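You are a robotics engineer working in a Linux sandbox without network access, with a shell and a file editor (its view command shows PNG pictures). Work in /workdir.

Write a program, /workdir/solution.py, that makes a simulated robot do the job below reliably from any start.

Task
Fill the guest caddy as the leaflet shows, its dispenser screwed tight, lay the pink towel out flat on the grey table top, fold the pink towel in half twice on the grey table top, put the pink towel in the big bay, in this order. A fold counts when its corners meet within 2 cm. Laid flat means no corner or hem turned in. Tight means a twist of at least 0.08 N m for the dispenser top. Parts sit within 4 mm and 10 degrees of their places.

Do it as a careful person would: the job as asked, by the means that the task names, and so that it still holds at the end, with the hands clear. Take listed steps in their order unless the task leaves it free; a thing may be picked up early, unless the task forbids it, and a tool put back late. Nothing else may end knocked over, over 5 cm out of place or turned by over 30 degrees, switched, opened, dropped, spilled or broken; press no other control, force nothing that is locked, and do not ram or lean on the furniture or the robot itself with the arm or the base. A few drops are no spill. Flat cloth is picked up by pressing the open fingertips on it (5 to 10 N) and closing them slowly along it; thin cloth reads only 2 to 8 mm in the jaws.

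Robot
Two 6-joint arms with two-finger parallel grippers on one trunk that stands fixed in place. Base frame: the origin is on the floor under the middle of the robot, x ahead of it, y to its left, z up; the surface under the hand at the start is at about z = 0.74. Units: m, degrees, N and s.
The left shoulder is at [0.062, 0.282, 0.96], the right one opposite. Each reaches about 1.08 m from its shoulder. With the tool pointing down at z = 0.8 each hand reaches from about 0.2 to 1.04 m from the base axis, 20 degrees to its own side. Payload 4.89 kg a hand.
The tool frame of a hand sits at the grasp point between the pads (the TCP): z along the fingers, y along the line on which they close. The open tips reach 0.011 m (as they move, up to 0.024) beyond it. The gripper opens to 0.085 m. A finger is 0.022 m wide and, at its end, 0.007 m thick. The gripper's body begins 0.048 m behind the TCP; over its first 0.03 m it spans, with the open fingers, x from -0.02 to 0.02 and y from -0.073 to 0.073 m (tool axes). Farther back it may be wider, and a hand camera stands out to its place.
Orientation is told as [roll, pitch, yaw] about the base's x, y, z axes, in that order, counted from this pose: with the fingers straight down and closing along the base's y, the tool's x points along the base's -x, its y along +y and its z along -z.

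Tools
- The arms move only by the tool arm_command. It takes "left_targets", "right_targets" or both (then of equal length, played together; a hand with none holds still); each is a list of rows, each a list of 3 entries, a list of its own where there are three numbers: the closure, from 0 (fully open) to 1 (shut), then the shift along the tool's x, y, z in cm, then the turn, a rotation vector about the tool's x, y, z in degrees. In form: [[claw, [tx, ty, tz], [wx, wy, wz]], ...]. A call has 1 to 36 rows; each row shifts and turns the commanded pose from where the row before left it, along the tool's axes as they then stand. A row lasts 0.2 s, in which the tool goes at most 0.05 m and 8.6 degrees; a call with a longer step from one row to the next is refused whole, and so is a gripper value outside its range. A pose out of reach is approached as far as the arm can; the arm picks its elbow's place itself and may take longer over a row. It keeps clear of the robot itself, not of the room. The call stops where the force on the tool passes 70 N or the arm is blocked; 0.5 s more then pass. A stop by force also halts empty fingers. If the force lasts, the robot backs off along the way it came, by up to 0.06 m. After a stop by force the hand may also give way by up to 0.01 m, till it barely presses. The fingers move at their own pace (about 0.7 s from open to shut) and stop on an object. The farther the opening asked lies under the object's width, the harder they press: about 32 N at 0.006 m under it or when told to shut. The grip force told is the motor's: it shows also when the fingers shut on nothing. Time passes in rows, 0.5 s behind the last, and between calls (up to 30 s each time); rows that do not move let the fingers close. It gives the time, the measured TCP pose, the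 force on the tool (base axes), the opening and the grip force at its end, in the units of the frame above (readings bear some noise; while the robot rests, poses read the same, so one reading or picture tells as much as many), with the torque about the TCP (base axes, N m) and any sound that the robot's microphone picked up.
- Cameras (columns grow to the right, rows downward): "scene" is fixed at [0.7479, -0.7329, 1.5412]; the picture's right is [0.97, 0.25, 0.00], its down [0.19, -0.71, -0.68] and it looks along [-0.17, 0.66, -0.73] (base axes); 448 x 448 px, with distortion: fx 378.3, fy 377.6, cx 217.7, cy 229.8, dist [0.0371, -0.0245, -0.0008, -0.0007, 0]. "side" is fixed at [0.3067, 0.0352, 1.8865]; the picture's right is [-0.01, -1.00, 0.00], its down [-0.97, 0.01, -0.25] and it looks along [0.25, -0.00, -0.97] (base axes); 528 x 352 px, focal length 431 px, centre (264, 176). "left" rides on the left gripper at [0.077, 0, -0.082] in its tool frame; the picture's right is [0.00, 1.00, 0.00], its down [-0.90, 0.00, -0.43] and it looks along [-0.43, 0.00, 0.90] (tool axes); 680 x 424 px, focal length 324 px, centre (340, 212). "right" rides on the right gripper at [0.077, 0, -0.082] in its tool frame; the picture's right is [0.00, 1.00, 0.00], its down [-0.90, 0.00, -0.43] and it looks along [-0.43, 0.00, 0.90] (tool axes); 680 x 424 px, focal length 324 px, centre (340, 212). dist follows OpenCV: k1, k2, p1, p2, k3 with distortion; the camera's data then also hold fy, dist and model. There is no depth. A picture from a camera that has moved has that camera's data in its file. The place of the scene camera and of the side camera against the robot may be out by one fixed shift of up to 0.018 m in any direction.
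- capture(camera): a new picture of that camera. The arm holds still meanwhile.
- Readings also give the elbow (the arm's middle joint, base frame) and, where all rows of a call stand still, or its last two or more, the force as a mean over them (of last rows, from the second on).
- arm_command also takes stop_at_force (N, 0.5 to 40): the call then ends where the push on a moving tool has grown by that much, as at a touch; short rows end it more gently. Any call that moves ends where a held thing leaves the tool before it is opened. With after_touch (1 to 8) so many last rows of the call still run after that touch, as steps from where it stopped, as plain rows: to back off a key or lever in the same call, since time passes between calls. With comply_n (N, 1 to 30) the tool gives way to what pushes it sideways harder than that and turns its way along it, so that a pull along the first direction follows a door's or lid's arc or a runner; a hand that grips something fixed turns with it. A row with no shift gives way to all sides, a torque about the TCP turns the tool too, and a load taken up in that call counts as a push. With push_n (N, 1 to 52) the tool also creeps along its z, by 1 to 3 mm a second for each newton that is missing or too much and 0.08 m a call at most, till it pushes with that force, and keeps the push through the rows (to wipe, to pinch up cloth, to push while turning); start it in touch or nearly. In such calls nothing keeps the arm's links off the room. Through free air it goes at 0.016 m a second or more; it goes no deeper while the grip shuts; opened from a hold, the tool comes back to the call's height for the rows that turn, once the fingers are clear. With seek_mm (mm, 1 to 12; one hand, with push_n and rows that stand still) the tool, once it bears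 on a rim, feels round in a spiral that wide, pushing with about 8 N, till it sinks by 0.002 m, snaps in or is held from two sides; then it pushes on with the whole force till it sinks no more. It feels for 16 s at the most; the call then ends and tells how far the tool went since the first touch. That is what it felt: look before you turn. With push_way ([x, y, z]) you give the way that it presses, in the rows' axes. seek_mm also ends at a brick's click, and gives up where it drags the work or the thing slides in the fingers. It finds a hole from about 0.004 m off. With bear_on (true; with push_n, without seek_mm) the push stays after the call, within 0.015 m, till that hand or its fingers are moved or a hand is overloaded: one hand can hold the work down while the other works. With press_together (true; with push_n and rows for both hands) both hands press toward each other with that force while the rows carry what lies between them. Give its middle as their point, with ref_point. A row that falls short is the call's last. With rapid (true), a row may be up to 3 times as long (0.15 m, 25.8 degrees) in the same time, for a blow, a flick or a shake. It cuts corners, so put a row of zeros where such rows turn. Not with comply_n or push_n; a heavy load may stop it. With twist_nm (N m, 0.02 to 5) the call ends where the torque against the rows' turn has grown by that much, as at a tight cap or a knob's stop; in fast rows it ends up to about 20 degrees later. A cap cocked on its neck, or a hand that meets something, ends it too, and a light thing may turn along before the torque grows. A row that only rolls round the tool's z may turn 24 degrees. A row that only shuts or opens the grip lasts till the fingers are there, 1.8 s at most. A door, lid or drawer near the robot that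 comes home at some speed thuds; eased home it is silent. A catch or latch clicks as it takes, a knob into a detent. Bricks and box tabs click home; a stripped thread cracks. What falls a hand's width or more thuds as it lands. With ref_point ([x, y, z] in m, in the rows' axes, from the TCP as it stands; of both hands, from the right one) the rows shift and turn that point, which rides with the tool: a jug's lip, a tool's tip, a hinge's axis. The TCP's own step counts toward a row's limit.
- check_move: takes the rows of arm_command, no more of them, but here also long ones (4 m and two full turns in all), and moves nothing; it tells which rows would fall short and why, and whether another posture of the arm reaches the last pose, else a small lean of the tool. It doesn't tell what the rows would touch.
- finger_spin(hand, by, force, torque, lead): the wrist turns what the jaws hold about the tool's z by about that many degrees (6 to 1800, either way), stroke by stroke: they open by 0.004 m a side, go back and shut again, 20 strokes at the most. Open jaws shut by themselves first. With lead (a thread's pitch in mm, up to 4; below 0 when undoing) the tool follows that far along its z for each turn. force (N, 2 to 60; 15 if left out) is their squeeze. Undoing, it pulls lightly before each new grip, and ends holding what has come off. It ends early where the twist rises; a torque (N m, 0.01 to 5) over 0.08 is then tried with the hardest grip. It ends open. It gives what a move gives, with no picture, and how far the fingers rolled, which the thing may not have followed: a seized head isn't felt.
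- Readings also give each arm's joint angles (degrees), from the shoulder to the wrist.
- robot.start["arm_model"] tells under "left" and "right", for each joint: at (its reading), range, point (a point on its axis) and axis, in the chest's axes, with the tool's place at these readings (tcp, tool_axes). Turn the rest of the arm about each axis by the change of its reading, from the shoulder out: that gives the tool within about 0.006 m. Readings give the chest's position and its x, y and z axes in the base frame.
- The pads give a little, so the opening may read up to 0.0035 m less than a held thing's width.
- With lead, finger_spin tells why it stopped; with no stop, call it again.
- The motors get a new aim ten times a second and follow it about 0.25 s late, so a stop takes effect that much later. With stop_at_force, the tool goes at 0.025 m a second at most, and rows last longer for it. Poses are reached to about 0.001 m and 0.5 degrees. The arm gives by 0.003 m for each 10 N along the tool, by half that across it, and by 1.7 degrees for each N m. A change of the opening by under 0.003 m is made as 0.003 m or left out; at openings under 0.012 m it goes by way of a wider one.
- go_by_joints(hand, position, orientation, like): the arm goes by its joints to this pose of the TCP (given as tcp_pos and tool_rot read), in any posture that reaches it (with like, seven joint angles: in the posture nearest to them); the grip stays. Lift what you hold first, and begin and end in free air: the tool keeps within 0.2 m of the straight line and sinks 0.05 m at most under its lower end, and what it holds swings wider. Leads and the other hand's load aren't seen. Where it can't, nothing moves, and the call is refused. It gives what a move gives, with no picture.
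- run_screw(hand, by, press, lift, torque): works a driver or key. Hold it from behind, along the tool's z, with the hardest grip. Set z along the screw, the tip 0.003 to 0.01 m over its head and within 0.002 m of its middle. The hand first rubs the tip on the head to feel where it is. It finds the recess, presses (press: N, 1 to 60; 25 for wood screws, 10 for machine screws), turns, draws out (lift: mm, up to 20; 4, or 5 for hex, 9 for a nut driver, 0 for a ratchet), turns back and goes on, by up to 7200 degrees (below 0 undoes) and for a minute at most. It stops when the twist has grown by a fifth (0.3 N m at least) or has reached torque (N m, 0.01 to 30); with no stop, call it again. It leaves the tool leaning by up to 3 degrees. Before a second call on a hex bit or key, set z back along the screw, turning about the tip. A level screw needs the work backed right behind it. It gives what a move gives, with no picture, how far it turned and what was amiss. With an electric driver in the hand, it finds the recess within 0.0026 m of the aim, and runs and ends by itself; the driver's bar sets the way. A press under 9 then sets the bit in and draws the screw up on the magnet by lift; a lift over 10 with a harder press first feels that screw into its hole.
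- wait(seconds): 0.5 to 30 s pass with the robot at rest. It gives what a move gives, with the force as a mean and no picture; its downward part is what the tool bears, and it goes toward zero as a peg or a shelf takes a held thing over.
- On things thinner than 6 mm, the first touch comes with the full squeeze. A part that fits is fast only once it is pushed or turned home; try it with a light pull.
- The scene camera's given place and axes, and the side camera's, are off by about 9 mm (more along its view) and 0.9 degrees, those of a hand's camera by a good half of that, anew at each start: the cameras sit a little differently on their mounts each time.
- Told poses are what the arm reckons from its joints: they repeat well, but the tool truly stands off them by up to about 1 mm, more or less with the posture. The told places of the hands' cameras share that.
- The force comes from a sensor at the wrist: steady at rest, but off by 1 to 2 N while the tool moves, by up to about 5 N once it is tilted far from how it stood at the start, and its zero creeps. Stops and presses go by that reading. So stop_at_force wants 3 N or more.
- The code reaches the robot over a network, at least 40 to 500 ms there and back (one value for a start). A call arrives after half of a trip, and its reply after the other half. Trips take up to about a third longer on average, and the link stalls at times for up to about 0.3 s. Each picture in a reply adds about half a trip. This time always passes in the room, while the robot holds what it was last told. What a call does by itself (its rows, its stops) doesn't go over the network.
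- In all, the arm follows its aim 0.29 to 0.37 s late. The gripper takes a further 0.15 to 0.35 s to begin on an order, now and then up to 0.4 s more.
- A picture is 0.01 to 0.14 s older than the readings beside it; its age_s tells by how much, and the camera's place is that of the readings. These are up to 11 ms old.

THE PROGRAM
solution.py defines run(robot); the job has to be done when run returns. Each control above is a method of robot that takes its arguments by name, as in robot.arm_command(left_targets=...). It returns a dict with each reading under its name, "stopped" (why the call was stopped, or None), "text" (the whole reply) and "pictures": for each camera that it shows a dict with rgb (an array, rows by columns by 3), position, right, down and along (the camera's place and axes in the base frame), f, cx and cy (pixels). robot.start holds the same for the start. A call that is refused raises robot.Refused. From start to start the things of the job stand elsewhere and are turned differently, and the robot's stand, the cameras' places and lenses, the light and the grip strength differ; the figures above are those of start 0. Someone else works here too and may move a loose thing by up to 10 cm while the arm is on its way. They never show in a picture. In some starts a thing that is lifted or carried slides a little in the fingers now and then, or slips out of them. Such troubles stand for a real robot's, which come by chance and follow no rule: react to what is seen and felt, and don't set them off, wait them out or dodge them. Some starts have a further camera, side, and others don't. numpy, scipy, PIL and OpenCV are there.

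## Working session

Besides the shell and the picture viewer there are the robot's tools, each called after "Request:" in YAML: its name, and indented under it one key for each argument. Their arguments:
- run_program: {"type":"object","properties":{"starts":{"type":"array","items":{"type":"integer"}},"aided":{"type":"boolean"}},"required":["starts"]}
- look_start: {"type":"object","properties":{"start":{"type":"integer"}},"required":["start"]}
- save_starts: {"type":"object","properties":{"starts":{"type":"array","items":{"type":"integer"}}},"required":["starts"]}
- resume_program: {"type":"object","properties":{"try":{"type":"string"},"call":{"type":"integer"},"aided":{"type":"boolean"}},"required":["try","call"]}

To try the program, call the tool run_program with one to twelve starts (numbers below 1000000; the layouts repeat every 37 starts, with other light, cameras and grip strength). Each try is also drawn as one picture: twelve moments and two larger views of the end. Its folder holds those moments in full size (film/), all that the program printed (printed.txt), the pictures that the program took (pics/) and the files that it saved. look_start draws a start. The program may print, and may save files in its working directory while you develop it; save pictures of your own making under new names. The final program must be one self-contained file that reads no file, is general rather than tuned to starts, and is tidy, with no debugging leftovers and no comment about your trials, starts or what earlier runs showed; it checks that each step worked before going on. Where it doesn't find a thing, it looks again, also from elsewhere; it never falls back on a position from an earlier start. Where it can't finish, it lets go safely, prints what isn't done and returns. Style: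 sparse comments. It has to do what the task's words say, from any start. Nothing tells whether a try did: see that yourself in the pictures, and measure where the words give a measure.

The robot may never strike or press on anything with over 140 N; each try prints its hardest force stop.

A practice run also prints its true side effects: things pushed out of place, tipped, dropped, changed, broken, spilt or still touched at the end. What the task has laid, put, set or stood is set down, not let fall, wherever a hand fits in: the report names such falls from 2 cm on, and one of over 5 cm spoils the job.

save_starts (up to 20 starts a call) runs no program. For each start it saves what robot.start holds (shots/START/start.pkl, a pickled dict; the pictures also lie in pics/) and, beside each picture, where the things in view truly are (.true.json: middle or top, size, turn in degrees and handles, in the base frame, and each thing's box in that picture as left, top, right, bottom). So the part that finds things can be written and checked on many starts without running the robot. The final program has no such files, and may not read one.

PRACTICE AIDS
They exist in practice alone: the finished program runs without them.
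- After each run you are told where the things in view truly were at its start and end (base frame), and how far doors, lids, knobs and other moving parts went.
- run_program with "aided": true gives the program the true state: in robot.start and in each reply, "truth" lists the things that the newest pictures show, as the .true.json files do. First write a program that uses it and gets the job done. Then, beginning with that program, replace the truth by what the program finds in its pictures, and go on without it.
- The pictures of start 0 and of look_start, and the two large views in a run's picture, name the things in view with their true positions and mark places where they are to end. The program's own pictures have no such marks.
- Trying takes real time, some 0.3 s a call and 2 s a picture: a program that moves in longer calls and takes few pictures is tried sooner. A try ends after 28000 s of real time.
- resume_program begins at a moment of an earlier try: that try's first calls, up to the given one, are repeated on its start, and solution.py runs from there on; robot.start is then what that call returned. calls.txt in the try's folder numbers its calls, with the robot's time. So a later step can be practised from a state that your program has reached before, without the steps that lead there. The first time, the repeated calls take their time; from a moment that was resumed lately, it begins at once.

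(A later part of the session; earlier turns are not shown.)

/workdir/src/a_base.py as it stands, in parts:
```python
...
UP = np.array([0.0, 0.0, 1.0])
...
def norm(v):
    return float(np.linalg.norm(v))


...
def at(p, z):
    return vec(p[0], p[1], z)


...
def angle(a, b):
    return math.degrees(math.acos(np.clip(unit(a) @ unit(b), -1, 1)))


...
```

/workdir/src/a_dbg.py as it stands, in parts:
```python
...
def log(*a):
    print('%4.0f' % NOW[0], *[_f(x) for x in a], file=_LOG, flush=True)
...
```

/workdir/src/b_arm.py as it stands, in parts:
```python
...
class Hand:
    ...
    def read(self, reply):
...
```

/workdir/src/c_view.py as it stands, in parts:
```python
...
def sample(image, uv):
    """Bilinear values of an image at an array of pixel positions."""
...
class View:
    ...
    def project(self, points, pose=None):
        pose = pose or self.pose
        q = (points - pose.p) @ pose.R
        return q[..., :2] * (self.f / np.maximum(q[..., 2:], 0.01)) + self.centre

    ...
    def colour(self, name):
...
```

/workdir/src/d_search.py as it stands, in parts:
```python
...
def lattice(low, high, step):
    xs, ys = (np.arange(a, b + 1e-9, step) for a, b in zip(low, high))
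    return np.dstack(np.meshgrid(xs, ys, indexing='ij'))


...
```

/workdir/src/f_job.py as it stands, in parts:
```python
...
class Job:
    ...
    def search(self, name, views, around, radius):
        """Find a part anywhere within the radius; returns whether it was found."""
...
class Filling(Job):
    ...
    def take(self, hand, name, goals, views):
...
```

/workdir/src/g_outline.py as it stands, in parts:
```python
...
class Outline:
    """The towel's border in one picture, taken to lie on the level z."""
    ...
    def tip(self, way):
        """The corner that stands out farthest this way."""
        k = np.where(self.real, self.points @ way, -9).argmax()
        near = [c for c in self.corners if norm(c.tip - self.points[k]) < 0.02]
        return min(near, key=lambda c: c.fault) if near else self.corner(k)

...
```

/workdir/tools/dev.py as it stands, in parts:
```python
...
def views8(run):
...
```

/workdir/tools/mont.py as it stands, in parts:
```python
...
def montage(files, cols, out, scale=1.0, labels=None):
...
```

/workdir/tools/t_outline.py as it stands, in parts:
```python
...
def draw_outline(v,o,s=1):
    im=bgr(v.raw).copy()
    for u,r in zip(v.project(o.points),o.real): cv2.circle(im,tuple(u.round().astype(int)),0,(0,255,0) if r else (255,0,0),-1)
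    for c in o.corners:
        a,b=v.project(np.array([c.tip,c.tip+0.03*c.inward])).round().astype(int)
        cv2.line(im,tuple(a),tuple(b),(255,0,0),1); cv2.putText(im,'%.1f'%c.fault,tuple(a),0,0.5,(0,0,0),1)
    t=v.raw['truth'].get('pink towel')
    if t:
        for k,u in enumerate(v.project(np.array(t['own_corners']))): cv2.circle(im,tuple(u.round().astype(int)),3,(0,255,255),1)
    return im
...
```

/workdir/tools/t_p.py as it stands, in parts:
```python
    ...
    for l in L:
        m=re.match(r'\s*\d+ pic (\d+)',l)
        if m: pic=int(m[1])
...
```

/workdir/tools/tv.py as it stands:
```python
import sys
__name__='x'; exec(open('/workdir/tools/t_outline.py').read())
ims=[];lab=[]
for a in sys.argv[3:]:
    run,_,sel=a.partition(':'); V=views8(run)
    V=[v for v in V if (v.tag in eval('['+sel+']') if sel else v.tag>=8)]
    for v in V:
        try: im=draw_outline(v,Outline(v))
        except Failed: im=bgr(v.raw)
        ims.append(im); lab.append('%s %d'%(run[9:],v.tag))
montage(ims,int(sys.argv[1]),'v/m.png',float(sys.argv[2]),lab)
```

View /workdir/v/m.png

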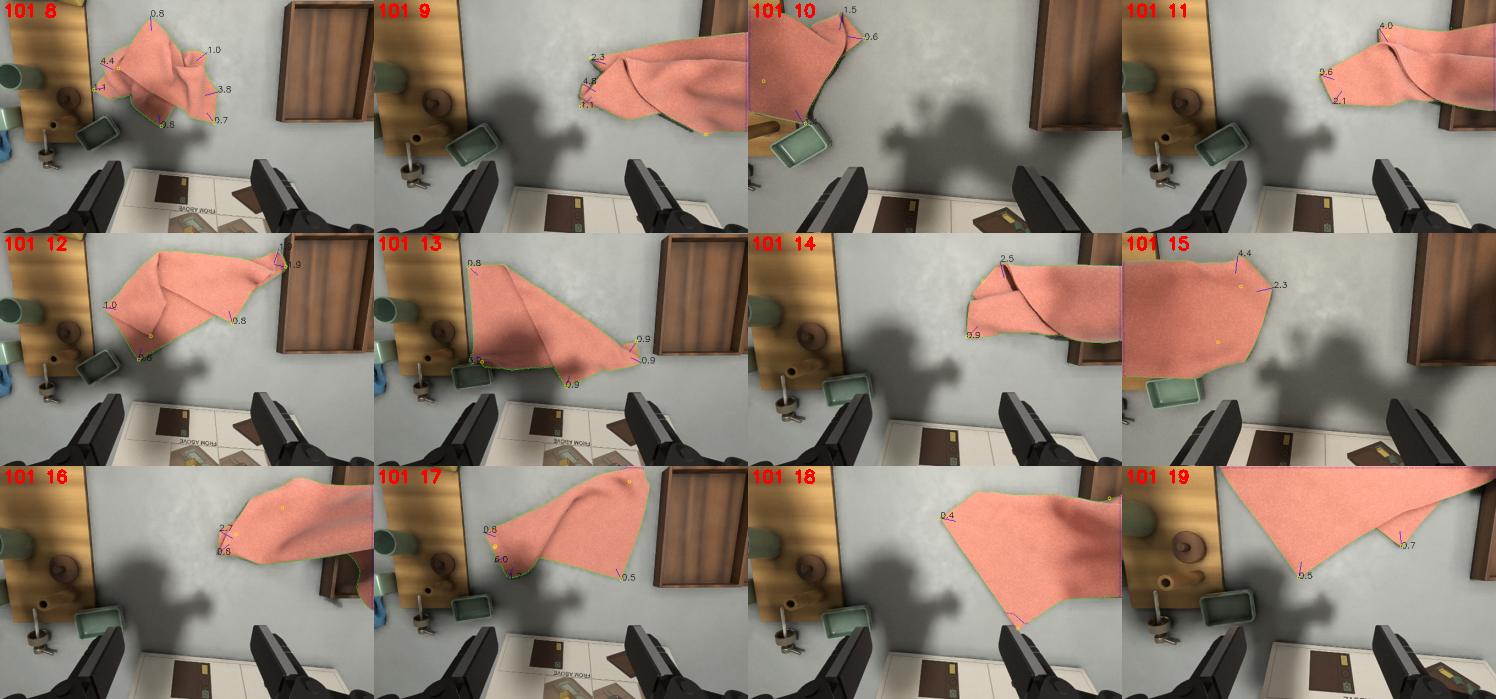

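```bash
cd /workdir; for s in 16 54 63; do echo == $s; grep -v "carry\|pic \|stretch\|survey\|nudge" runs/011_start$s/log.txt | cut -c1-200 | head -34; done
```

```text
== 16
   0 16 {'edge': 0, 'open': 0.042, 'open1': 0.04, 'rounds': 4, 'arch': 0.45, 'f1': 'across', 'f2': 'across', 'open2': 0.045, 'f3': 'long', 'open3': 0.06, 'press3': 9}
  23 zone 0.265 0.644 0.040 [0.489,-0.182,0.74] 0.040
  29   T [[0.499,-0.278,0.744],[0.577,-0.151,0.759],[0.609,-0.058,0.744],[0.458,-0.243,0.797]] 0.310 0.797 sides [0.15,0.099,0.245,0.076]
  29   O [0.484,-0.139] -27.0 [0.189,0.256] area 0.313 whole  [0.611,-0.059]:0.8 [0.437,-0.052]:1.2 [0.356,-0.18]:0.7
  40 pinch l off [ 0.4 -0.1 -7.2] yaw -66 F [-1.1,-0.4,7.0] gap 2.7 
  50   T [[0.472,-0.246,0.745],[0.544,-0.087,0.743],[0.485,0.068,0.985],[0.482,0.003,0.75]] 0.310 0.994 sides [0.175,0.293,0.244,0.249]
  50   O [0.482,-0.048] 1.5 [0.157,0.394] area 0.421 cut  [0.47,-0.25]:2.2
  65 pinch r off [ 0.2  0.7 -5.4] yaw -2 F [0.6,0.3,7.2] gap 6.8 
  72 diagonal 0.478
  85   T [[0.352,-0.416,0.768],[0.512,-0.26,0.743],[0.357,0.058,0.771],[0.541,-0.093,0.746]] 0.580 0.783 sides [0.225,0.355,0.239,0.375]
  85   O [0.454,-0.157] -0.1 [0.175,0.457] area 0.403 cut  [0.511,-0.261]:0.5 [0.543,-0.092]:0.6
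  96 pinch r off [ 0.9  0.6 -7.8] yaw 83 F [-0.3,-0.4,7.1] gap 3.0 
 102 edge length 0.361
 102   Tp [[0.262,-0.397,0.803],[0.303,-0.364,1.035],[0.305,-0.001,1.037],[0.34,-0.214,0.909]] 0.210 1.046 sides [0.238,0.363,0.251,0.225]
 114   T [[0.36,-0.399,0.759],[0.611,-0.371,0.744],[0.586,0.02,0.749],[0.546,-0.212,0.742]] 0.480 0.768 sides [0.253,0.392,0.236,0.264]
 114   O [0.561,-0.24] -29.0 [0.217,0.488] area 0.492 whole  [0.614,-0.377]:1.4
 126 pinch l off [ 0.  -1.2 -5.6] yaw 1 F [0.2,-1.2,6.9] gap 3.0 
 135   T [[0.479,-0.242,0.744],[0.51,-0.05,0.743],[0.49,0.066,1.0],[0.535,0.034,0.78]] 0.250 1.008 sides [0.194,0.283,0.227,0.284]
 135   O [0.466,-0.043] -2.7 [0.143,0.398] area 0.359 cut  [0.479,-0.244]:1.4 [0.544,0.064]:2.0
 146 pinch r off [ 1.   0.1 -5.7] yaw 37 F [0.1,0.4,7.0] gap 2.7 
 153 diagonal 0.481
 165   T [[0.361,-0.405,0.767],[0.532,-0.236,0.743],[0.361,0.059,0.785],[0.528,-0.088,0.757]] 0.560 0.792 sides [0.242,0.344,0.224,0.358]
 165   O [0.449,-0.154] -0.3 [0.163,0.449] area 0.415 cut  [0.532,-0.236]:0.7 [0.534,-0.084]:1.6
 182 pinch r off [-0.7  0.2 -7.6] yaw 84 F [0.3,-1.0,7.0] gap 6.1 
 188 edge length 0.350
 188   Tp [[0.276,-0.376,0.792],[0.305,-0.36,1.036],[0.305,-0.01,1.051],[0.343,-0.214,0.933]] 0.210 1.058 sides [0.246,0.35,0.239,0.225]
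 200   T [[0.343,-0.371,0.747],[0.615,-0.365,0.743],[0.596,0.012,0.779],[0.565,-0.21,0.743]] 0.510 0.779 sides [0.272,0.379,0.227,0.274]
 200   O [0.561,-0.23] -33.3 [0.237,0.48] area 0.530 whole  [0.614,-0.373]:1.5 [0.605,0.028]:1.9
 222 pinch l off [ 0.5 -0.5 -4.2] yaw -88 F [0.6,-0.7,7.1] gap 3.0 
 222 pinch r off [ 0.2 -0.4 -4.9] yaw 91 F [-0.7,-0.9,7.1] gap 6.8 
 228 edge length 0.383
 228   Tp [[0.288,-0.395,0.816],[0.311,-0.381,1.021],[0.305,0.008,1.037],[0.316,-0.225,0.926]] 0.160 1.053 sides [0.207,0.389,0.258,0.204]
 239   T [[0.376,-0.393,0.745],[0.609,-0.372,0.743],[0.612,0.005,0.767],[0.532,-0.222,0.743]] 0.440 0.773 sides [0.234,0.378,0.242,0.231]
 239   O [0.499,-0.189] -1.3 [0.247,0.417] area 0.450 whole  [0.374,-0.393]:2.4 [0.612,-0.395]:2.3
== 54
   0 54 {'edge': 0, 'open': 0.042, 'open1': 0.052, 'rounds': 4, 'arch': 0.45, 'f1': 'across', 'f2': 'across', 'open2': 0.045, 'f3': 'short', 'open3': 0.06, 'press3': 14}
  21 zone 0.316 0.769 0.039 [0.542,-0.183,0.74] 0.040
  26   T [[0.567,-0.34,0.745],[0.612,-0.237,0.751],[0.643,-0.104,0.743],[0.534,-0.307,0.8]] 0.300 0.800 sides [0.113,0.137,0.237,0.072]
  26   O [0.543,-0.205] -29.4 [0.19,0.267] area 0.302 whole  [0.621,-0.224]:2.8 [0.643,-0.106]:0.9 [0.47,-0.138]:1.4 [0.402,-0.259]:0.8
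  38 pinch l off [ 0.2 -0.1 -6.5] yaw -55 F [-0.4,-0.9,7.1] gap 0.0 
  44   T [[0.567,-0.34,0.746],[0.612,-0.237,0.75],[0.642,-0.1,0.743],[0.533,-0.307,0.8]] 0.310 0.800 sides [0.112,0.14,0.241,0.072]
  44   O [0.545,-0.203] -31.0 [0.191,0.27] area 0.311 whole  [0.622,-0.223]:2.2 [0.641,-0.102]:0.5 [0.472,-0.136]:1.6 [0.403,-0.251]:0.8
  60 pinch l off [-0.1 -0.5 -5.3] yaw -53 F [-0.1,-0.5,6.9] gap 5.5 
  70   T [[0.588,-0.219,0.745],[0.46,-0.143,0.743],[0.563,0.081,0.978],[0.625,0.048,0.774]] 0.320 0.997 sides [0.149,0.341,0.216,0.271]
  70   O [0.545,-0.026] -2.0 [0.173,0.377] area 0.436 cut  [0.459,-0.142]:1.2 [0.589,-0.218]:0.7
  79 pinch r off [ 1.1  0.4 -7. ] yaw 2 F [0.1,1.6,7.0] gap 0.0 
  85   T [[0.591,-0.217,0.744],[0.467,-0.14,0.743],[0.563,0.081,0.978],[0.633,0.052,0.774]] 0.320 0.997 sides [0.146,0.337,0.218,0.274]
  85   O [0.548,-0.022] -3.3 [0.179,0.377] area 0.441 cut  [0.465,-0.138]:0.9 [0.592,-0.215]:0.5
  98 pinch r off [ 0.1  0.4 -6.1] yaw 5 F [0.6,1.2,7.0] gap 5.3 
 105 diagonal 0.441
 116   T [[0.442,-0.4,0.743],[0.631,-0.276,0.744],[0.463,0.05,0.775],[0.556,-0.13,0.753]] 0.560 0.784 sides [0.226,0.368,0.204,0.293]
 116   O [0.543,-0.193] -0.3 [0.175,0.423] area 0.343 cut  [0.632,-0.277]:0.7 [0.485,0.02]:2.4
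 131 pinch r off [-0.2  0.2 -7.5] yaw 79 F [-1.0,0.7,7.1] gap 5.5 
 137 edge length 0.368
 137   Tp [[0.332,-0.359,0.787],[0.36,-0.366,1.038],[0.384,0.002,1.035],[0.338,-0.128,0.876]] 0.200 1.048 sides [0.253,0.369,0.21,0.248]
 148   T [[0.398,-0.355,0.743],[0.669,-0.375,0.743],[0.68,0.021,0.76],[0.476,-0.122,0.751]] 0.810 0.778 sides [0.272,0.397,0.249,0.246]
 148   O [0.541,-0.172] -2.1 [0.279,0.409] area 0.837 whole  [0.397,-0.353]:1.1 [0.666,-0.379]:1.5 [0.427,-0.042]:1.4
 164 pinch l off [-0.3 -0.5 -3. ] yaw -40 F [-1.5,-1.8,7.2] gap 5.3 
 174   T [[0.52,-0.265,0.743],[0.567,-0.092,0.745],[0.541,0.068,0.987],[0.524,-0.067,0.8]] 0.310 1.002 sides [0.179,0.291,0.231,0.206]
 174   O [0.547,-0.057] -1.9 [0.16,0.414] area 0.418 cut  [0.52,-0.264]:0.7
 188 pinch r off [-0.1  0.3 -7.5] yaw -3 F [0.7,1.2,7.1] gap 4.3 
 194 diagonal 0.477
 199 FAILED the towel was lost or caught (stopped in row 1 (right hand): the force on the tool passed its limit at 70 N (the readings are from after the stop); the commanded pose is now the measured o
 208   T [[0.572,-0.294,0.757],[0.615,-0.276,0.743],[0.562,-0.062,0.757],[0.629,-0.076,0.744]] 0.480 0.772 sides [0.049,0.221,0.07,0.226]
 208   O [0.511,-0.181] -3.4 [0.217,0.373] area 0.489 whole  [0.488,-0.371]:1.6 [0.618,-0.278]:0.9 [0.628,-0.076]:0.6 [0.51,0.008]:1.2
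 223 pinch l off [ 1.  -0.7 -1.6] yaw 2 F [-0.2,-1.6,7.0] gap 6.5 
 232   T [[0.506,-0.073,0.743],[0.625,-0.194,0.743],[0.609,0.121,0.946],[0.538,0.149,0.874]] 0.350 0.994 sides [0.17,0.375,0.105,0.26]
 232   O [0.54,-0.021] 0.3 [0.169,0.35] area 0.466 cut  [0.626,-0.194]:0.8
 241 pinch r off [ 0.6 -0.4 -7.6] yaw 5 F [-0.0,-0.8,7.2] gap 4.1 
== 63
   0 63 {'edge': 0.005, 'open': 0.056, 'open1': 0.04, 'rounds': 4, 'arch': 0.6, 'f1': 'across', 'f2': 'along', 'open2': 0.06, 'f3': 'short', 'open3': 0.083, 'press3': 9}
  26 zone 0.265 0.653 0.040 [0.49,-0.182,0.74] 0.040
  32   T [[0.434,-0.3,0.746],[0.493,-0.201,0.75],[0.553,-0.082,0.743],[0.395,-0.265,0.799]] 0.300 0.799 sides [0.115,0.133,0.248,0.075]
  32   O [0.423,-0.163] -24.0 [0.169,0.258] area 0.297 cut  [0.552,-0.082]:0.5 [0.372,-0.073]:1.3
  49 pinch l off [ 0.3 -0.3 -4.2] yaw -73 F [-1.3,-0.1,6.8] gap 5.2 
  59   T [[0.542,-0.086,0.743],[0.456,-0.172,0.745],[0.502,0.083,0.97],[0.572,0.006,0.778]] 0.230 0.995 sides [0.122,0.343,0.218,0.103]
  59   O [0.508,-0.021] 8.2 [0.163,0.291] area 0.329 cut  [0.453,-0.175]:1.8 [0.487,-0.172]:2.2 [0.524,-0.145]:2.7 [0.579,0.034]:2.4
  74 pinch r off [0.3 0.4 2.1] yaw -35 F [1.3,2.1,6.7] gap 7.2 
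  82 diagonal 0.339
 105   T [[0.574,-0.375,0.776],[0.493,-0.439,0.978],[0.469,-0.296,0.743],[0.498,-0.15,0.747]] 0.350 1.001 sides [0.227,0.276,0.149,0.239]
 105   O [0.477,-0.331] -3.3 [0.228,0.363] area 0.523 cut  [0.577,-0.398]:1.4 [0.499,-0.149]:0.7
 116 pinch l off [-0.  -0.9 -4.6] yaw -31 F [0.3,-0.5,6.9] gap 4.8 
 125 diagonal 0.440
 137   T [[0.568,-0.265,0.743],[0.357,-0.399,0.743],[0.483,-0.076,0.745],[0.369,0.048,0.771]] 0.610 0.787 sides [0.25,0.347,0.17,0.372]
 137   O [0.482,-0.17] -0.7 [0.175,0.437] area 0.344 cut  [0.57,-0.265]:0.4 [0.482,-0.071]:2.4
 149 pinch r off [-0.1  0.  -3.6] yaw 79 F [-0.7,0.3,7.0] gap 0.0 
 157   T [[0.575,-0.267,0.743],[0.353,-0.399,0.743],[0.484,-0.073,0.743],[0.369,0.048,0.771]] 0.630 0.787 sides [0.258,0.351,0.169,0.377]
 157   O [0.486,-0.166] -0.9 [0.181,0.432] area 0.371 cut  [0.578,-0.267]:1.0
 173 pinch r off [ 0.2  0.2 -2.5] yaw 76 F [-2.6,4.5,6.6] gap 6.0 
 180 edge length 0.339
 180   Tp [[0.307,-0.353,1.032],[0.285,-0.385,0.818],[0.303,0.021,0.823],[0.31,-0.008,1.028]] 0.210 1.053 sides [0.217,0.406,0.207,0.345]
 192   T [[0.627,-0.38,0.749],[0.375,-0.395,0.743],[0.363,0.018,0.743],[0.633,0.019,0.748]] 0.980 0.765 sides [0.253,0.413,0.27,0.399]
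 192   O [0.502,-0.185] 1.5 [0.282,0.422] area 1.031 cut  [0.374,-0.398]:0.9 [0.362,0.021]:0.6
 209 pinch l off [ 0.8 -1.1 -3.5] yaw -88 F [0.5,-1.6,7.0] gap 6.0 
 209 pinch r off [ 1.1  0.6 -2.2] yaw 92 F [-1.0,0.8,6.9] gap 4.4 
 214 edge length 0.378
 214   Tp [[0.673,-0.389,0.812],[0.646,-0.381,1.026],[0.661,0.021,1.029],[0.666,0.02,0.809]] 0.130 1.049 sides [0.216,0.402,0.22,0.409]
 228   T [[0.599,-0.371,0.766],[0.338,-0.383,0.745],[0.335,0.018,0.743],[0.589,0.023,0.748]] 0.960 0.766 sides [0.262,0.401,0.254,0.395]
 228   O [0.472,-0.186] 0.3 [0.275,0.425] area 0.997 cut  [0.333,-0.384]:1.1 [0.605,-0.382]:1.4 [0.588,0.025]:1.0
 242 pinch l off [ 0.1 -0.4 -4.2] yaw -88 F [-1.7,-0.4,7.0] gap 4.4 
 242 pinch r off [ 0.2  0.9 -3.7] yaw 93 F [-0.8,0.3,6.8] gap 4.4 
 248 edge length 0.379
 248   Tp [[0.306,-0.385,1.037],[0.3,-0.389,0.814],[0.304,0.025,0.812],[0.317,0.022,1.022]] 0.100 1.053 sides [0.223,0.414,0.21,0.407]
 262   T [[0.638,-0.387,0.743],[0.38,-0.385,0.743],[0.437,0.02,0.743],[0.639,0.02,0.746]] 0.890 0.766 sides [0.258,0.409,0.202,0.407]
```

```bash
cd /workdir; python tools/tv.py 5 0.46 011_start16 011_start63 011_start54:8,9,10,11,12,13,14
```

```text
(no output)
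```

View /workdir/v/m.png

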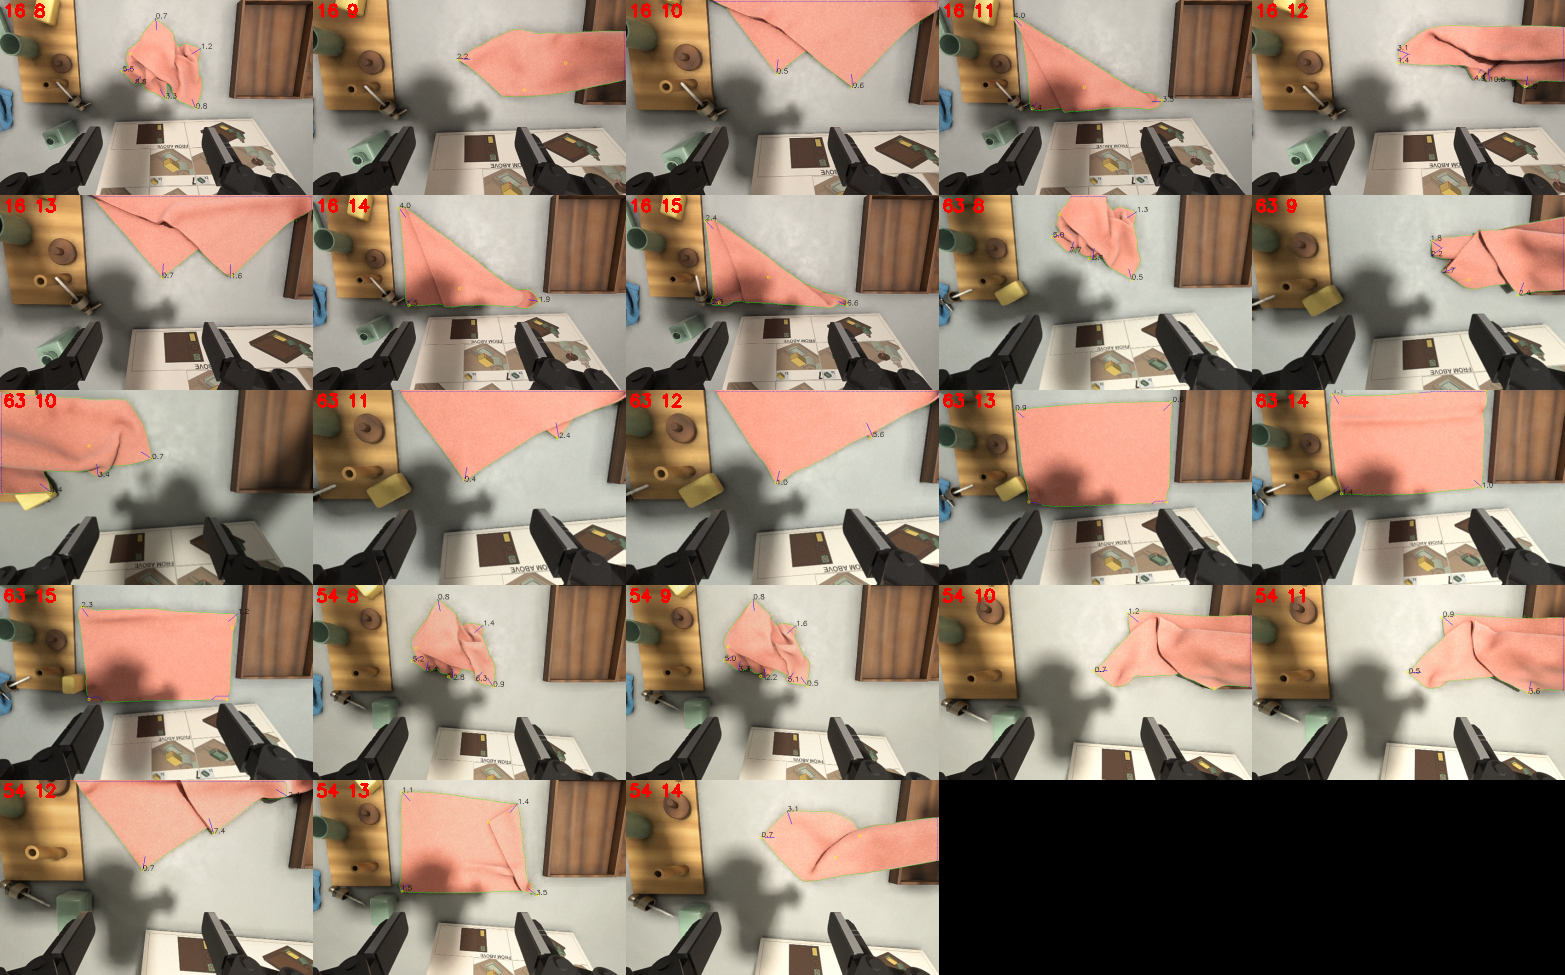

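```bash
cd /workdir; cat tools/t_outline.py | head -30; cat > /tmp/v1.py <<'EOF'
import sys,re,glob
__name__='x'; exec(open('/workdir/tools/t_outline.py').read())
ims=[];lab=[]
for d in sorted(glob.glob('runs/011_*'))+sorted(glob.glob('runs/006_*')):
    if not os.path.exists(d+'/log.txt') or '006' in d: continue
    L=open(d+'/log.txt').read().split('\n'); st=0; n=0
    V={v.tag:v for v in views8(d[5:])}
    for l in L:
        m=re.search(r'pinch l off \[\s*(\S+)\s+(\S+)\s+(\S+?)\s*\].* gap (\S+)',l)
        if m and float(m[4])>2 and st==0: st=1; g=m[4]+' z'+m[3]; pre=last
        m=re.search(r'pic (\d+)',l)
        if m:
            last=int(m[1])
            if st==1:
                for t in (pre,last):
                    v=V[t]; c=np.array(v.raw['truth']['pink towel']['own_corners'])
                    im=bgr(v.raw).copy()
                    for k,u in enumerate(v.project(c)): cv2.putText(im,'CDAB'[k],tuple(u.astype(int)),0,0.6,(0,0,0),2)
                    u=v.project(at(c.mean(0),0.75)); ims.append(cv2.getRectSubPix(im,(340,260),(float(np.clip(u[0],170,510)),float(np.clip(u[1],130,290))))); lab.append(d[14:]+' '+g)
                break
montage(ims,6,'v/m.png',0.78,lab)
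EOF
python /tmp/v1.py
```

```text
exec(open('/workdir/tools/dev.py').read())
def draw_outline(v,o,s=1):
    im=bgr(v.raw).copy()
    for u,r in zip(v.project(o.points),o.real): cv2.circle(im,tuple(u.round().astype(int)),0,(0,255,0) if r else (255,0,0),-1)
    for c in o.corners:
        a,b=v.project(np.array([c.tip,c.tip+0.03*c.inward])).round().astype(int)
        cv2.line(im,tuple(a),tuple(b),(255,0,0),1); cv2.putText(im,'%.1f'%c.fault,tuple(a),0,0.5,(0,0,0),1)
    t=v.raw['truth'].get('pink towel')
    if t:
        for k,u in enumerate(v.project(np.array(t['own_corners']))): cv2.circle(im,tuple(u.round().astype(int)),3,(0,255,255),1)
    return im
if __name__=='__main__':
    ims=[]
    for s in S7:
        V,T=cal7(s,['over','sur','cal'])
        best=None
        for v in V:
            try: o=Outline(v)
            except Failed: continue
            q=o.real.mean()*unit(v.eye-o.middle)[2]
            if not best or q>best[0]: best=(q,v,o)
        _,v,o=best; im=draw_outline(v,o); u=v.project(o.middle)
        ims.append(cv2.getRectSubPix(im,(300,300),(float(u[0]),float(u[1]))))
        c=o.freest()
        print(s,'%.2f'%c.fault,np.round(np.linalg.norm((np.array(T['pink towel']['own_corners'])-c.tip)[:,:2],axis=1),3))
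    montage(ims,6,'v/m.png')
```

View /workdir/v/m.png

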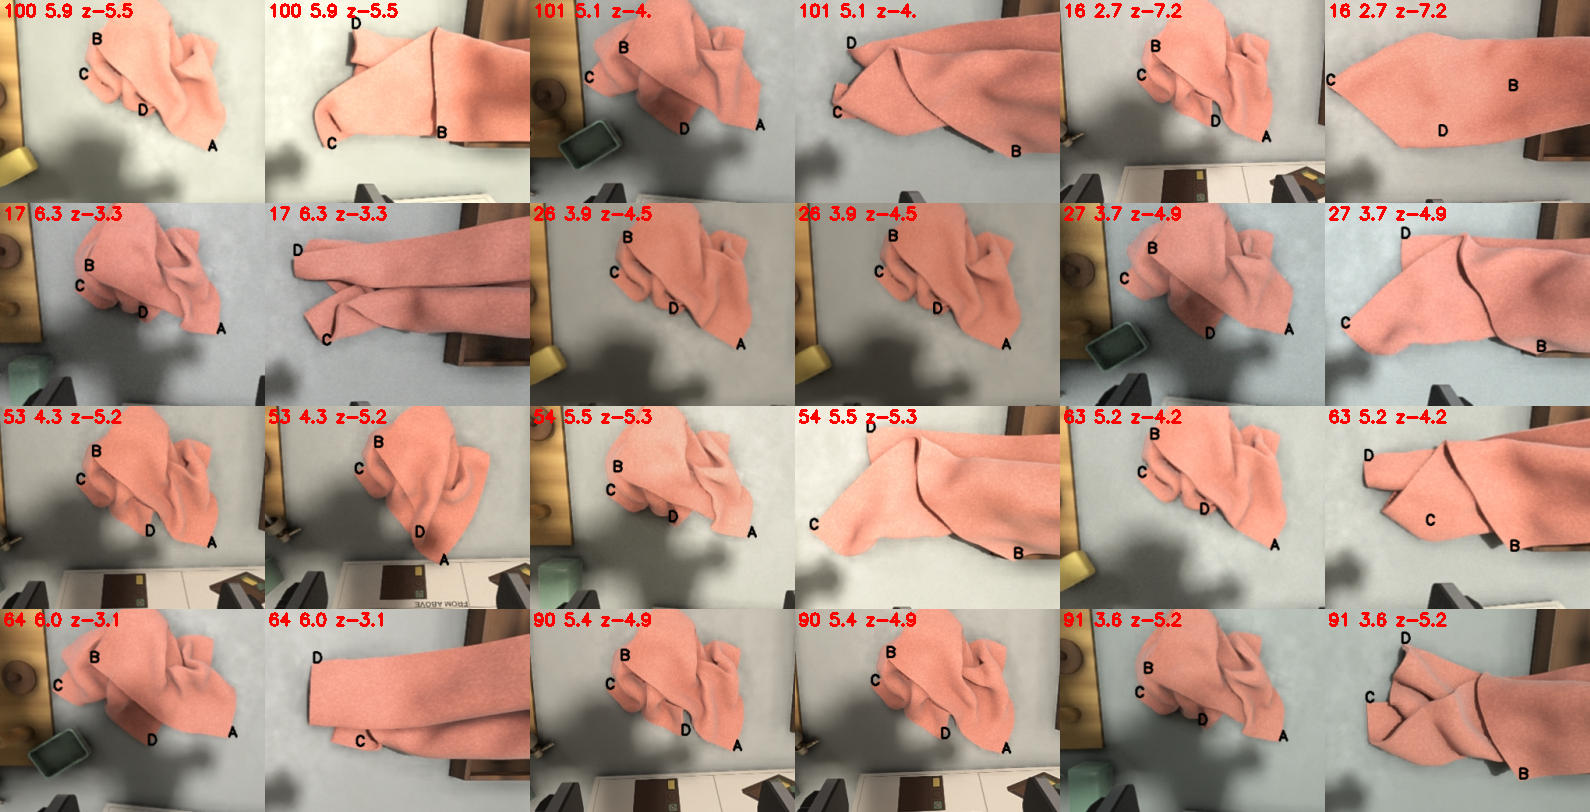

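```bash
cd /workdir; ls runs/011_start17/film runs/011_start17/pics | head -50; head -24 runs/011_start17/calls.txt | cut -c1-150
```

```text
runs/011_start17/film:
00_0s.png
01_24s.png
02_47s.png
03_75s.png
04_99s.png
05_131s.png
06_172s.png
07_207s.png
08_270s.png
09_337s.png
10_404s.png
11_497s.png

runs/011_start17/pics:
000_left.json
000_left.png
000_right.json
000_right.png
000_scene.json
000_scene.png
000_side.json
000_side.png
002_left.json
002_left.png
003_right.json
003_right.png
006_left.json
006_left.png
007_right.json
007_right.png
009_left.json
009_left.png
010_right.json
010_right.png
013_left.json
013_left.png
014_right.json
014_right.png
022_right.json
022_right.png
031_right.json
031_right.png
040_right.json
040_right.png
058_left.json
058_left.png
074_right.json
074_right.png
090_right.json
1 2.6 s arm_command
2 2.8 s capture
3 3.1 s capture
4 5.8 s arm_command
5 6.0 s capture
6 6.3 s capture
7 8.8 s arm_command
8 9.0 s capture
9 9.3 s capture
10 11.8 s arm_command
11 12.0 s capture
12 12.3 s capture
13 18.8 s arm_command
14 20.2 s arm_command
15 23.0 s arm_command
16 24.4 s arm_command
17 28.2 s arm_command
18 28.4 s capture
19 32.9 s arm_command
20 34.3 s arm_command
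21 39.8 s arm_command
22 43.0 s arm_command
23 46.8 s arm_command
24 46.9 s capture
```

View /workdir/runs/011_start17/film.png

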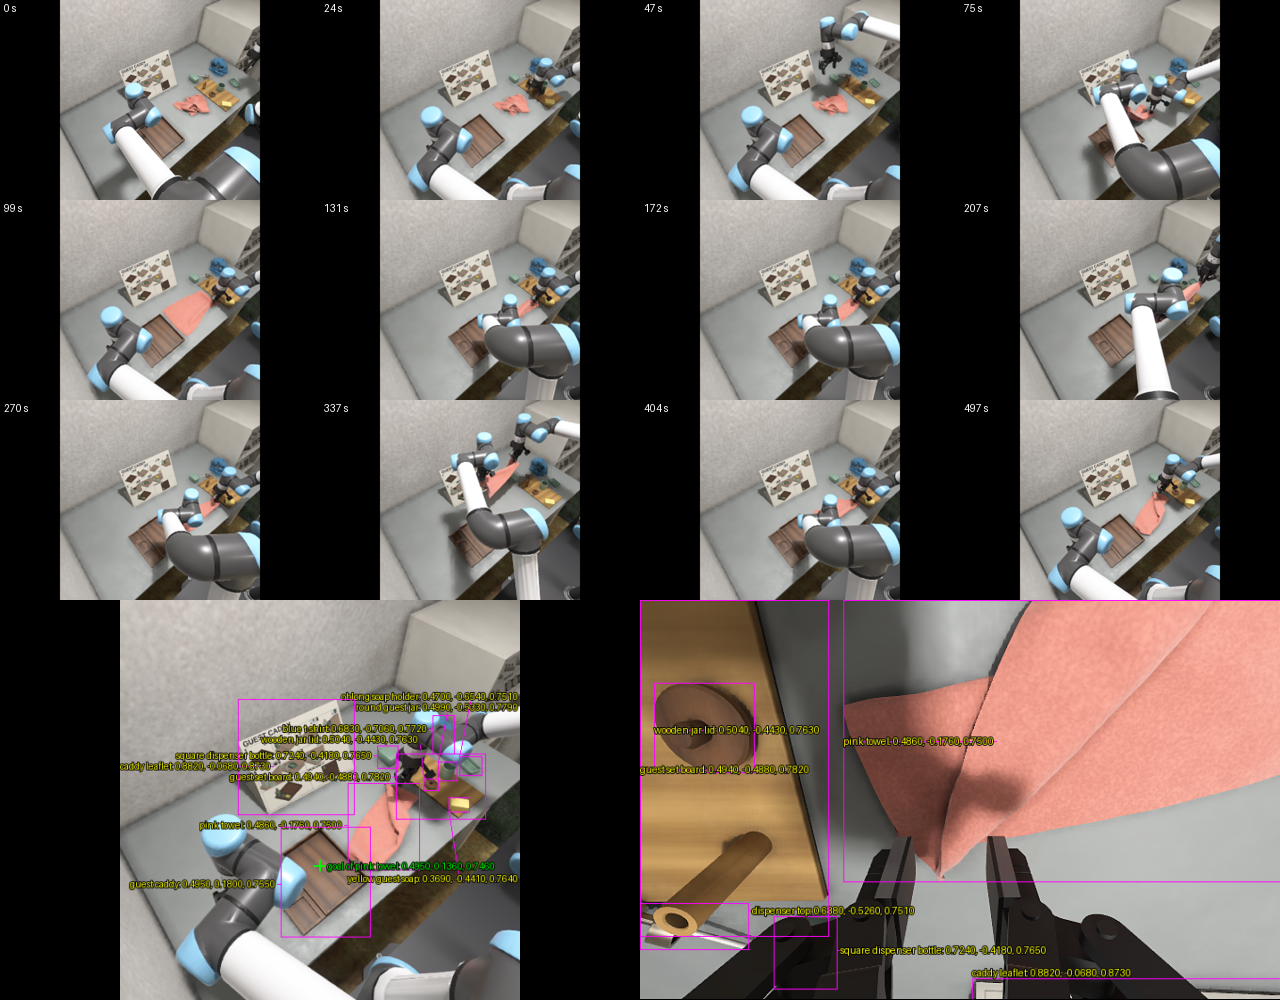

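```bash
cd /workdir; cat > tools/t_corner.py <<'EOF'
__name__='x'; exec(open('/workdir/tools/t_outline.py').read())
import glob
def collect(runs):
    D=[]
    for d in [d for r in runs for d in sorted(glob.glob(f'runs/{r}_*'))]:
        for v in views8(d[5:]):
            t=v.raw['truth'].get('pink towel')
            if v.tag<8 or not t: continue
            try: o=Outline(v)
            except Failed: continue
            T=np.array(t['own_corners'])
            for c in o.corners:
                if c.fault>4.5 or not(0.25<c.tip[0]<0.8 and -0.45<c.tip[1]<0.06): continue
                dist=np.linalg.norm((T-c.tip)[:,:2],axis=1); k=dist.argmin()
                side=np.cross(UP,c.inward); g=lattice((-0.015,-0.05),(0.065,0.05),0.001)
                P=c.tip+g[...,:1]*c.inward+g[...,1:]*side; uv=v.project(P)
                D.append(dict(run=d[5:],tag=v.tag,fault=c.fault,d=dist[k],z=T[k,2],rgb=sample(bgr(v.raw),uv),light=sample(v.light,uv),chroma=sample(v.chroma,uv),pink=sample(v.colour('pink'),uv),clear=sample(v.clear,uv),dist=norm(v.eye-c.tip)))
    return D
if __name__=='x' and len(sys.argv)>1 and sys.argv[1]=='go':
    D=collect(sys.argv[2:]); pickle.dump(D,open('v/corners.pkl','wb'))
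    tr=[c for c in D if c['d']<0.008 and c['z']<0.749]; fa=[c for c in D if c['d']>0.015]
    print(len(D),len(tr),len(fa))
    for name,S in(('true',tr),('false',fa)): print(name,np.percentile([c['fault'] for c in S],[5,25,50,75,95]).round(2))
    fa.sort(key=lambda c:c['fault'])
    S=tr[::max(1,len(tr)//45)][:45]+fa[:60]
    montage([c['rgb'] for c in S],15,'v/m.png',1,['%.1f'%c['fault'] for c in S])
EOF
python tools/t_corner.py go 010 011
```

```text
614 263 296
true [0.49 0.68 0.86 1.3  4.23]
false [0.83 1.1  1.57 2.39 3.81]
```

View /workdir/v/m.png

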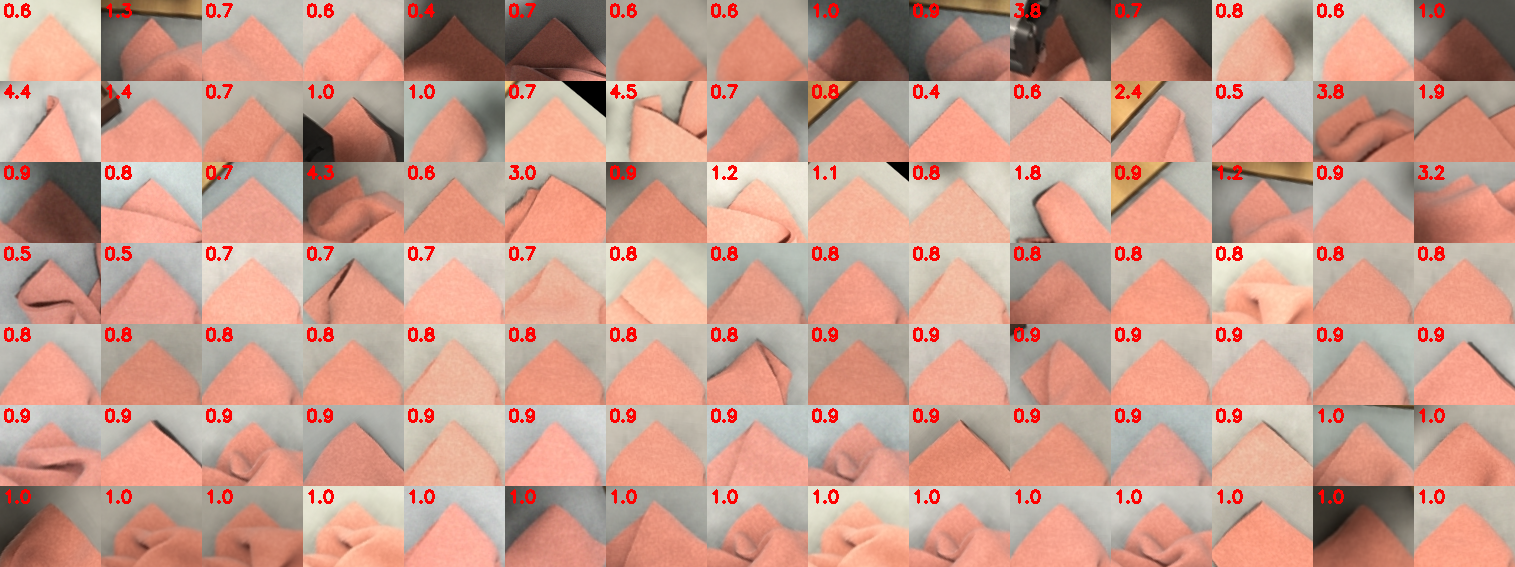

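```bash
cd /workdir; cat > tools/t_corner2.py <<'EOF'
__name__='x'; exec(open('/workdir/tools/t_outline.py').read())
import glob
from scipy.optimize import minimize
def arms(o,k,lo,hi):
    L=[];cr=0
    for s in(1,-1):
        arm=o.points.take(k+s*np.arange(lo,hi),axis=0,mode='wrap'); m=arm.mean(0); _,sz,ax=np.linalg.svd(arm-m)
        L.append((m,ax[0]*np.sign(ax[0]@(arm[-1]-arm[0])))); cr+=sz[1]/np.sqrt(len(arm))
    (p,a),(q,b)=L; meet=p+a*np.linalg.lstsq(np.c_[a,-b],q-p,rcond=None)[0][0]
    return angle(a,b),cr,norm(meet-o.points[k]),a,b,meet
rows=[]
for d in [d for r in sys.argv[1:] for d in sorted(glob.glob(f'runs/{r}_*'))]:
    for v in views8(d[5:]):
        t=v.raw['truth'].get('pink towel')
        if v.tag<8 or not t: continue
        try: o=Outline(v)
        except Failed: continue
        T=np.array(t['own_corners'])
        for c in o.corners:
            if c.fault>3 or not(0.25<c.tip[0]<0.8 and -0.45<c.tip[1]<0.06): continue
            dist=np.linalg.norm((T-c.tip)[:,:2],axis=1); j=dist.argmin(); k=np.linalg.norm(o.points-c.tip,axis=1).argmin()
            if dist[j]<0.008 and T[j,2]<0.749: y=1
            elif dist[j]>0.015: y=0
            else: continue
            a1,c1,b1,a,b,meet=arms(o,k,3,20); a2,c2,b2,*_=arms(o,k,3,32); a0,c0,b0,*_=arms(o,k,2,11)
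            g=lattice((0.004,0.004),(0.06,0.06),0.002); keep=g.sum(2)<0.07
            P=c.tip+g[...,:1]*a+g[...,1:]*b; L=sample(cv2.GaussianBlur(v.light,(0,0),1.0),v.project(P))
            lap=np.abs(cv2.GaussianBlur(L,(0,0),2.5)-L)[keep]
            H=sample(cv2.GaussianBlur(v.chroma,(0,0),1.5),v.project(P))[keep]
            s=np.arange(0.004,0.05,0.002)[:,None]; dk=[]
            for e,n in((a,b),(b,a)):
                prof=np.array([sample(v.light,v.project(c.tip+s*e+n*x)).mean() for x in np.arange(-0.007,0.0071,0.001)])
                dk.append(min(prof[0],prof[-1])-prof.min())
            rows.append(dict(y=y,first=v.tag==8 or t['lies_open']<0.34 and t['top_z']<0.81,fault=c.fault,a1=abs(a1-90),s1=a1,a2=abs(a2-90),a0=abs(a0-90),c1=c1*1000,c2=c2*1000,b1=b1*1000,b2=b2*1000,lap=np.percentile(lap,95)*100,hue=H.std(0).sum()*100,dark=max(dk)*10,run=d[5:],tag=v.tag))
pickle.dump(rows,open('v/corners2.pkl','wb'))
for sel,name in((lambda r:True,'all'),(lambda r:not r['first'],'later')):
    R=[r for r in rows if sel(r)]; y=np.array([r['y'] for r in R]); print(name,len(R),y.sum())
    auc=lambda x:((x[y==1][:,None]<x[y==0]).mean())
    for k in 'fault a0 a1 s1 a2 c1 c2 b1 b2 lap hue dark'.split():
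        x=np.array([r[k] for r in R]); print('  ',k,'%.2f'%auc(x),np.percentile(x[y==1],[25,50,75,90]).round(1),np.percentile(x[y==0],[10,25,50,75]).round(1))
    K='a0 a1 a2 c1 c2 b1 b2 lap hue dark'.split(); X=np.array([[r[k] for k in K] for r in R]); sd=X.std(0); Z=X/sd
    f=lambda w:np.logaddexp(0,(2*y-1)*(Z@w[1:]-w[0])).sum()+1.0*np.abs(w[1:]).sum()
    w=minimize(f,np.ones(len(K)+1)*.3,bounds=[(None,None)]+[(0,None)]*len(K)).x
    s=Z@w[1:]-w[0]; print(dict(zip(K,(w[1:]/sd).round(2).tolist())),w[0].round(2),'auc %.2f'%auc(s),[(t,round((s[y==1]<t).mean(),2),round((s[y==0]<t).mean(),2)) for t in(-2,-1,0,1)])
EOF
python tools/t_corner2.py 010 011
```

```text
all 482 228
   fault 0.83 [0.7 0.8 1.  1.5] [0.9 1.1 1.4 2.1]
   a0 0.77 [2.9 5.2 7.2 9.7] [ 2.6  6.7  9.9 19.1]
   a1 0.75 [1.8 3.2 5.7 9.2] [ 1.8  4.5  7.5 15.8]
   s1 0.76 [86.5 89.7 92.8 97.2] [ 85.8  91.8  96.7 105.3]
   a2 0.70 [ 1.8  4.9  8.7 19. ] [ 2.5  5.1 11.  22.1]
   c1 0.75 [0.3 0.4 0.6 1. ] [0.4 0.5 0.7 1. ]
   c2 0.68 [0.6 1.1 2.5 4.5] [0.8 1.  2.6 4.1]
   b1 0.59 [1.9 2.3 3.  3.9] [1.4 2.  2.8 3.5]
   b2 0.65 [2.4 3.2 4.9 7.6] [2.  3.1 5.  6.8]
   lap 0.70 [1.6 2.4 4.5 6.7] [1.5 2.2 5.5 9.8]
   hue 0.70 [1.5 2.6 4.2 7.8] [1.9 2.7 4.7 7. ]
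   dark 0.38 [0.2 0.5 1.2 2.8] [0.  0.  0.3 0.9]
{'a0': 0.07, 'a1': 0.07, 'a2': 0.0, 'c1': 0.63, 'c2': 0.07, 'b1': 0.24, 'b2': 0.0, 'lap': 0.0, 'hue': 0.05, 'dark': 0.0} 2.54 auc 0.84 [(-2, np.float64(0.0), np.float64(0.0)), (-1, np.float64(0.34), np.float64(0.02)), (0, np.float64(0.82), np.float64(0.29)), (1, np.float64(0.93), np.float64(0.57))]
later 307 161
   fault 0.87 [0.7 0.8 1.  1.7] [1.  1.3 1.8 2.2]
   a0 0.79 [ 3.1  5.2  7.7 11.5] [ 3.1  7.8 14.3 29.7]
   a1 0.80 [ 1.5  2.8  6.1 10.4] [ 2.3  5.  13.  20.9]
   s1 0.71 [88.4 91.4 94.3 99.2] [ 83.   91.3 100.8 110.9]
   a2 0.77 [ 1.3  3.7  8.1 20.3] [ 3.1  6.4 15.1 28.4]
   c1 0.75 [0.3 0.4 0.6 1.1] [0.4 0.5 0.7 1.1]
   c2 0.69 [0.5 0.8 2.4 4.5] [0.7 1.  1.7 3.9]
   b1 0.57 [1.9 2.4 3.  3.7] [1.1 1.7 2.9 3.9]
   b2 0.63 [2.2 3.  4.3 8.2] [1.7 2.6 4.5 7.7]
   lap 0.67 [1.6 2.5 4.6 9.2] [1.7 2.4 4.8 9.8]
   hue 0.72 [1.3 2.1 4.1 7.4] [1.9 2.7 3.9 7.4]
   dark 0.46 [0.3 0.6 1.8 3.6] [0.  0.2 0.5 2.1]
{'a0': 0.02, 'a1': 0.13, 'a2': 0.01, 'c1': 0.0, 'c2': 0.0, 'b1': 0.56, 'b2': 0.0, 'lap': 0.0, 'hue': 0.07, 'dark': 0.04} 3.57 auc 0.88 [(-2, np.float64(0.15), np.float64(0.0)), (-1, np.float64(0.63), np.float64(0.07)), (0, np.float64(0.85), np.float64(0.32)), (1, np.float64(0.93), np.float64(0.49))]
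```

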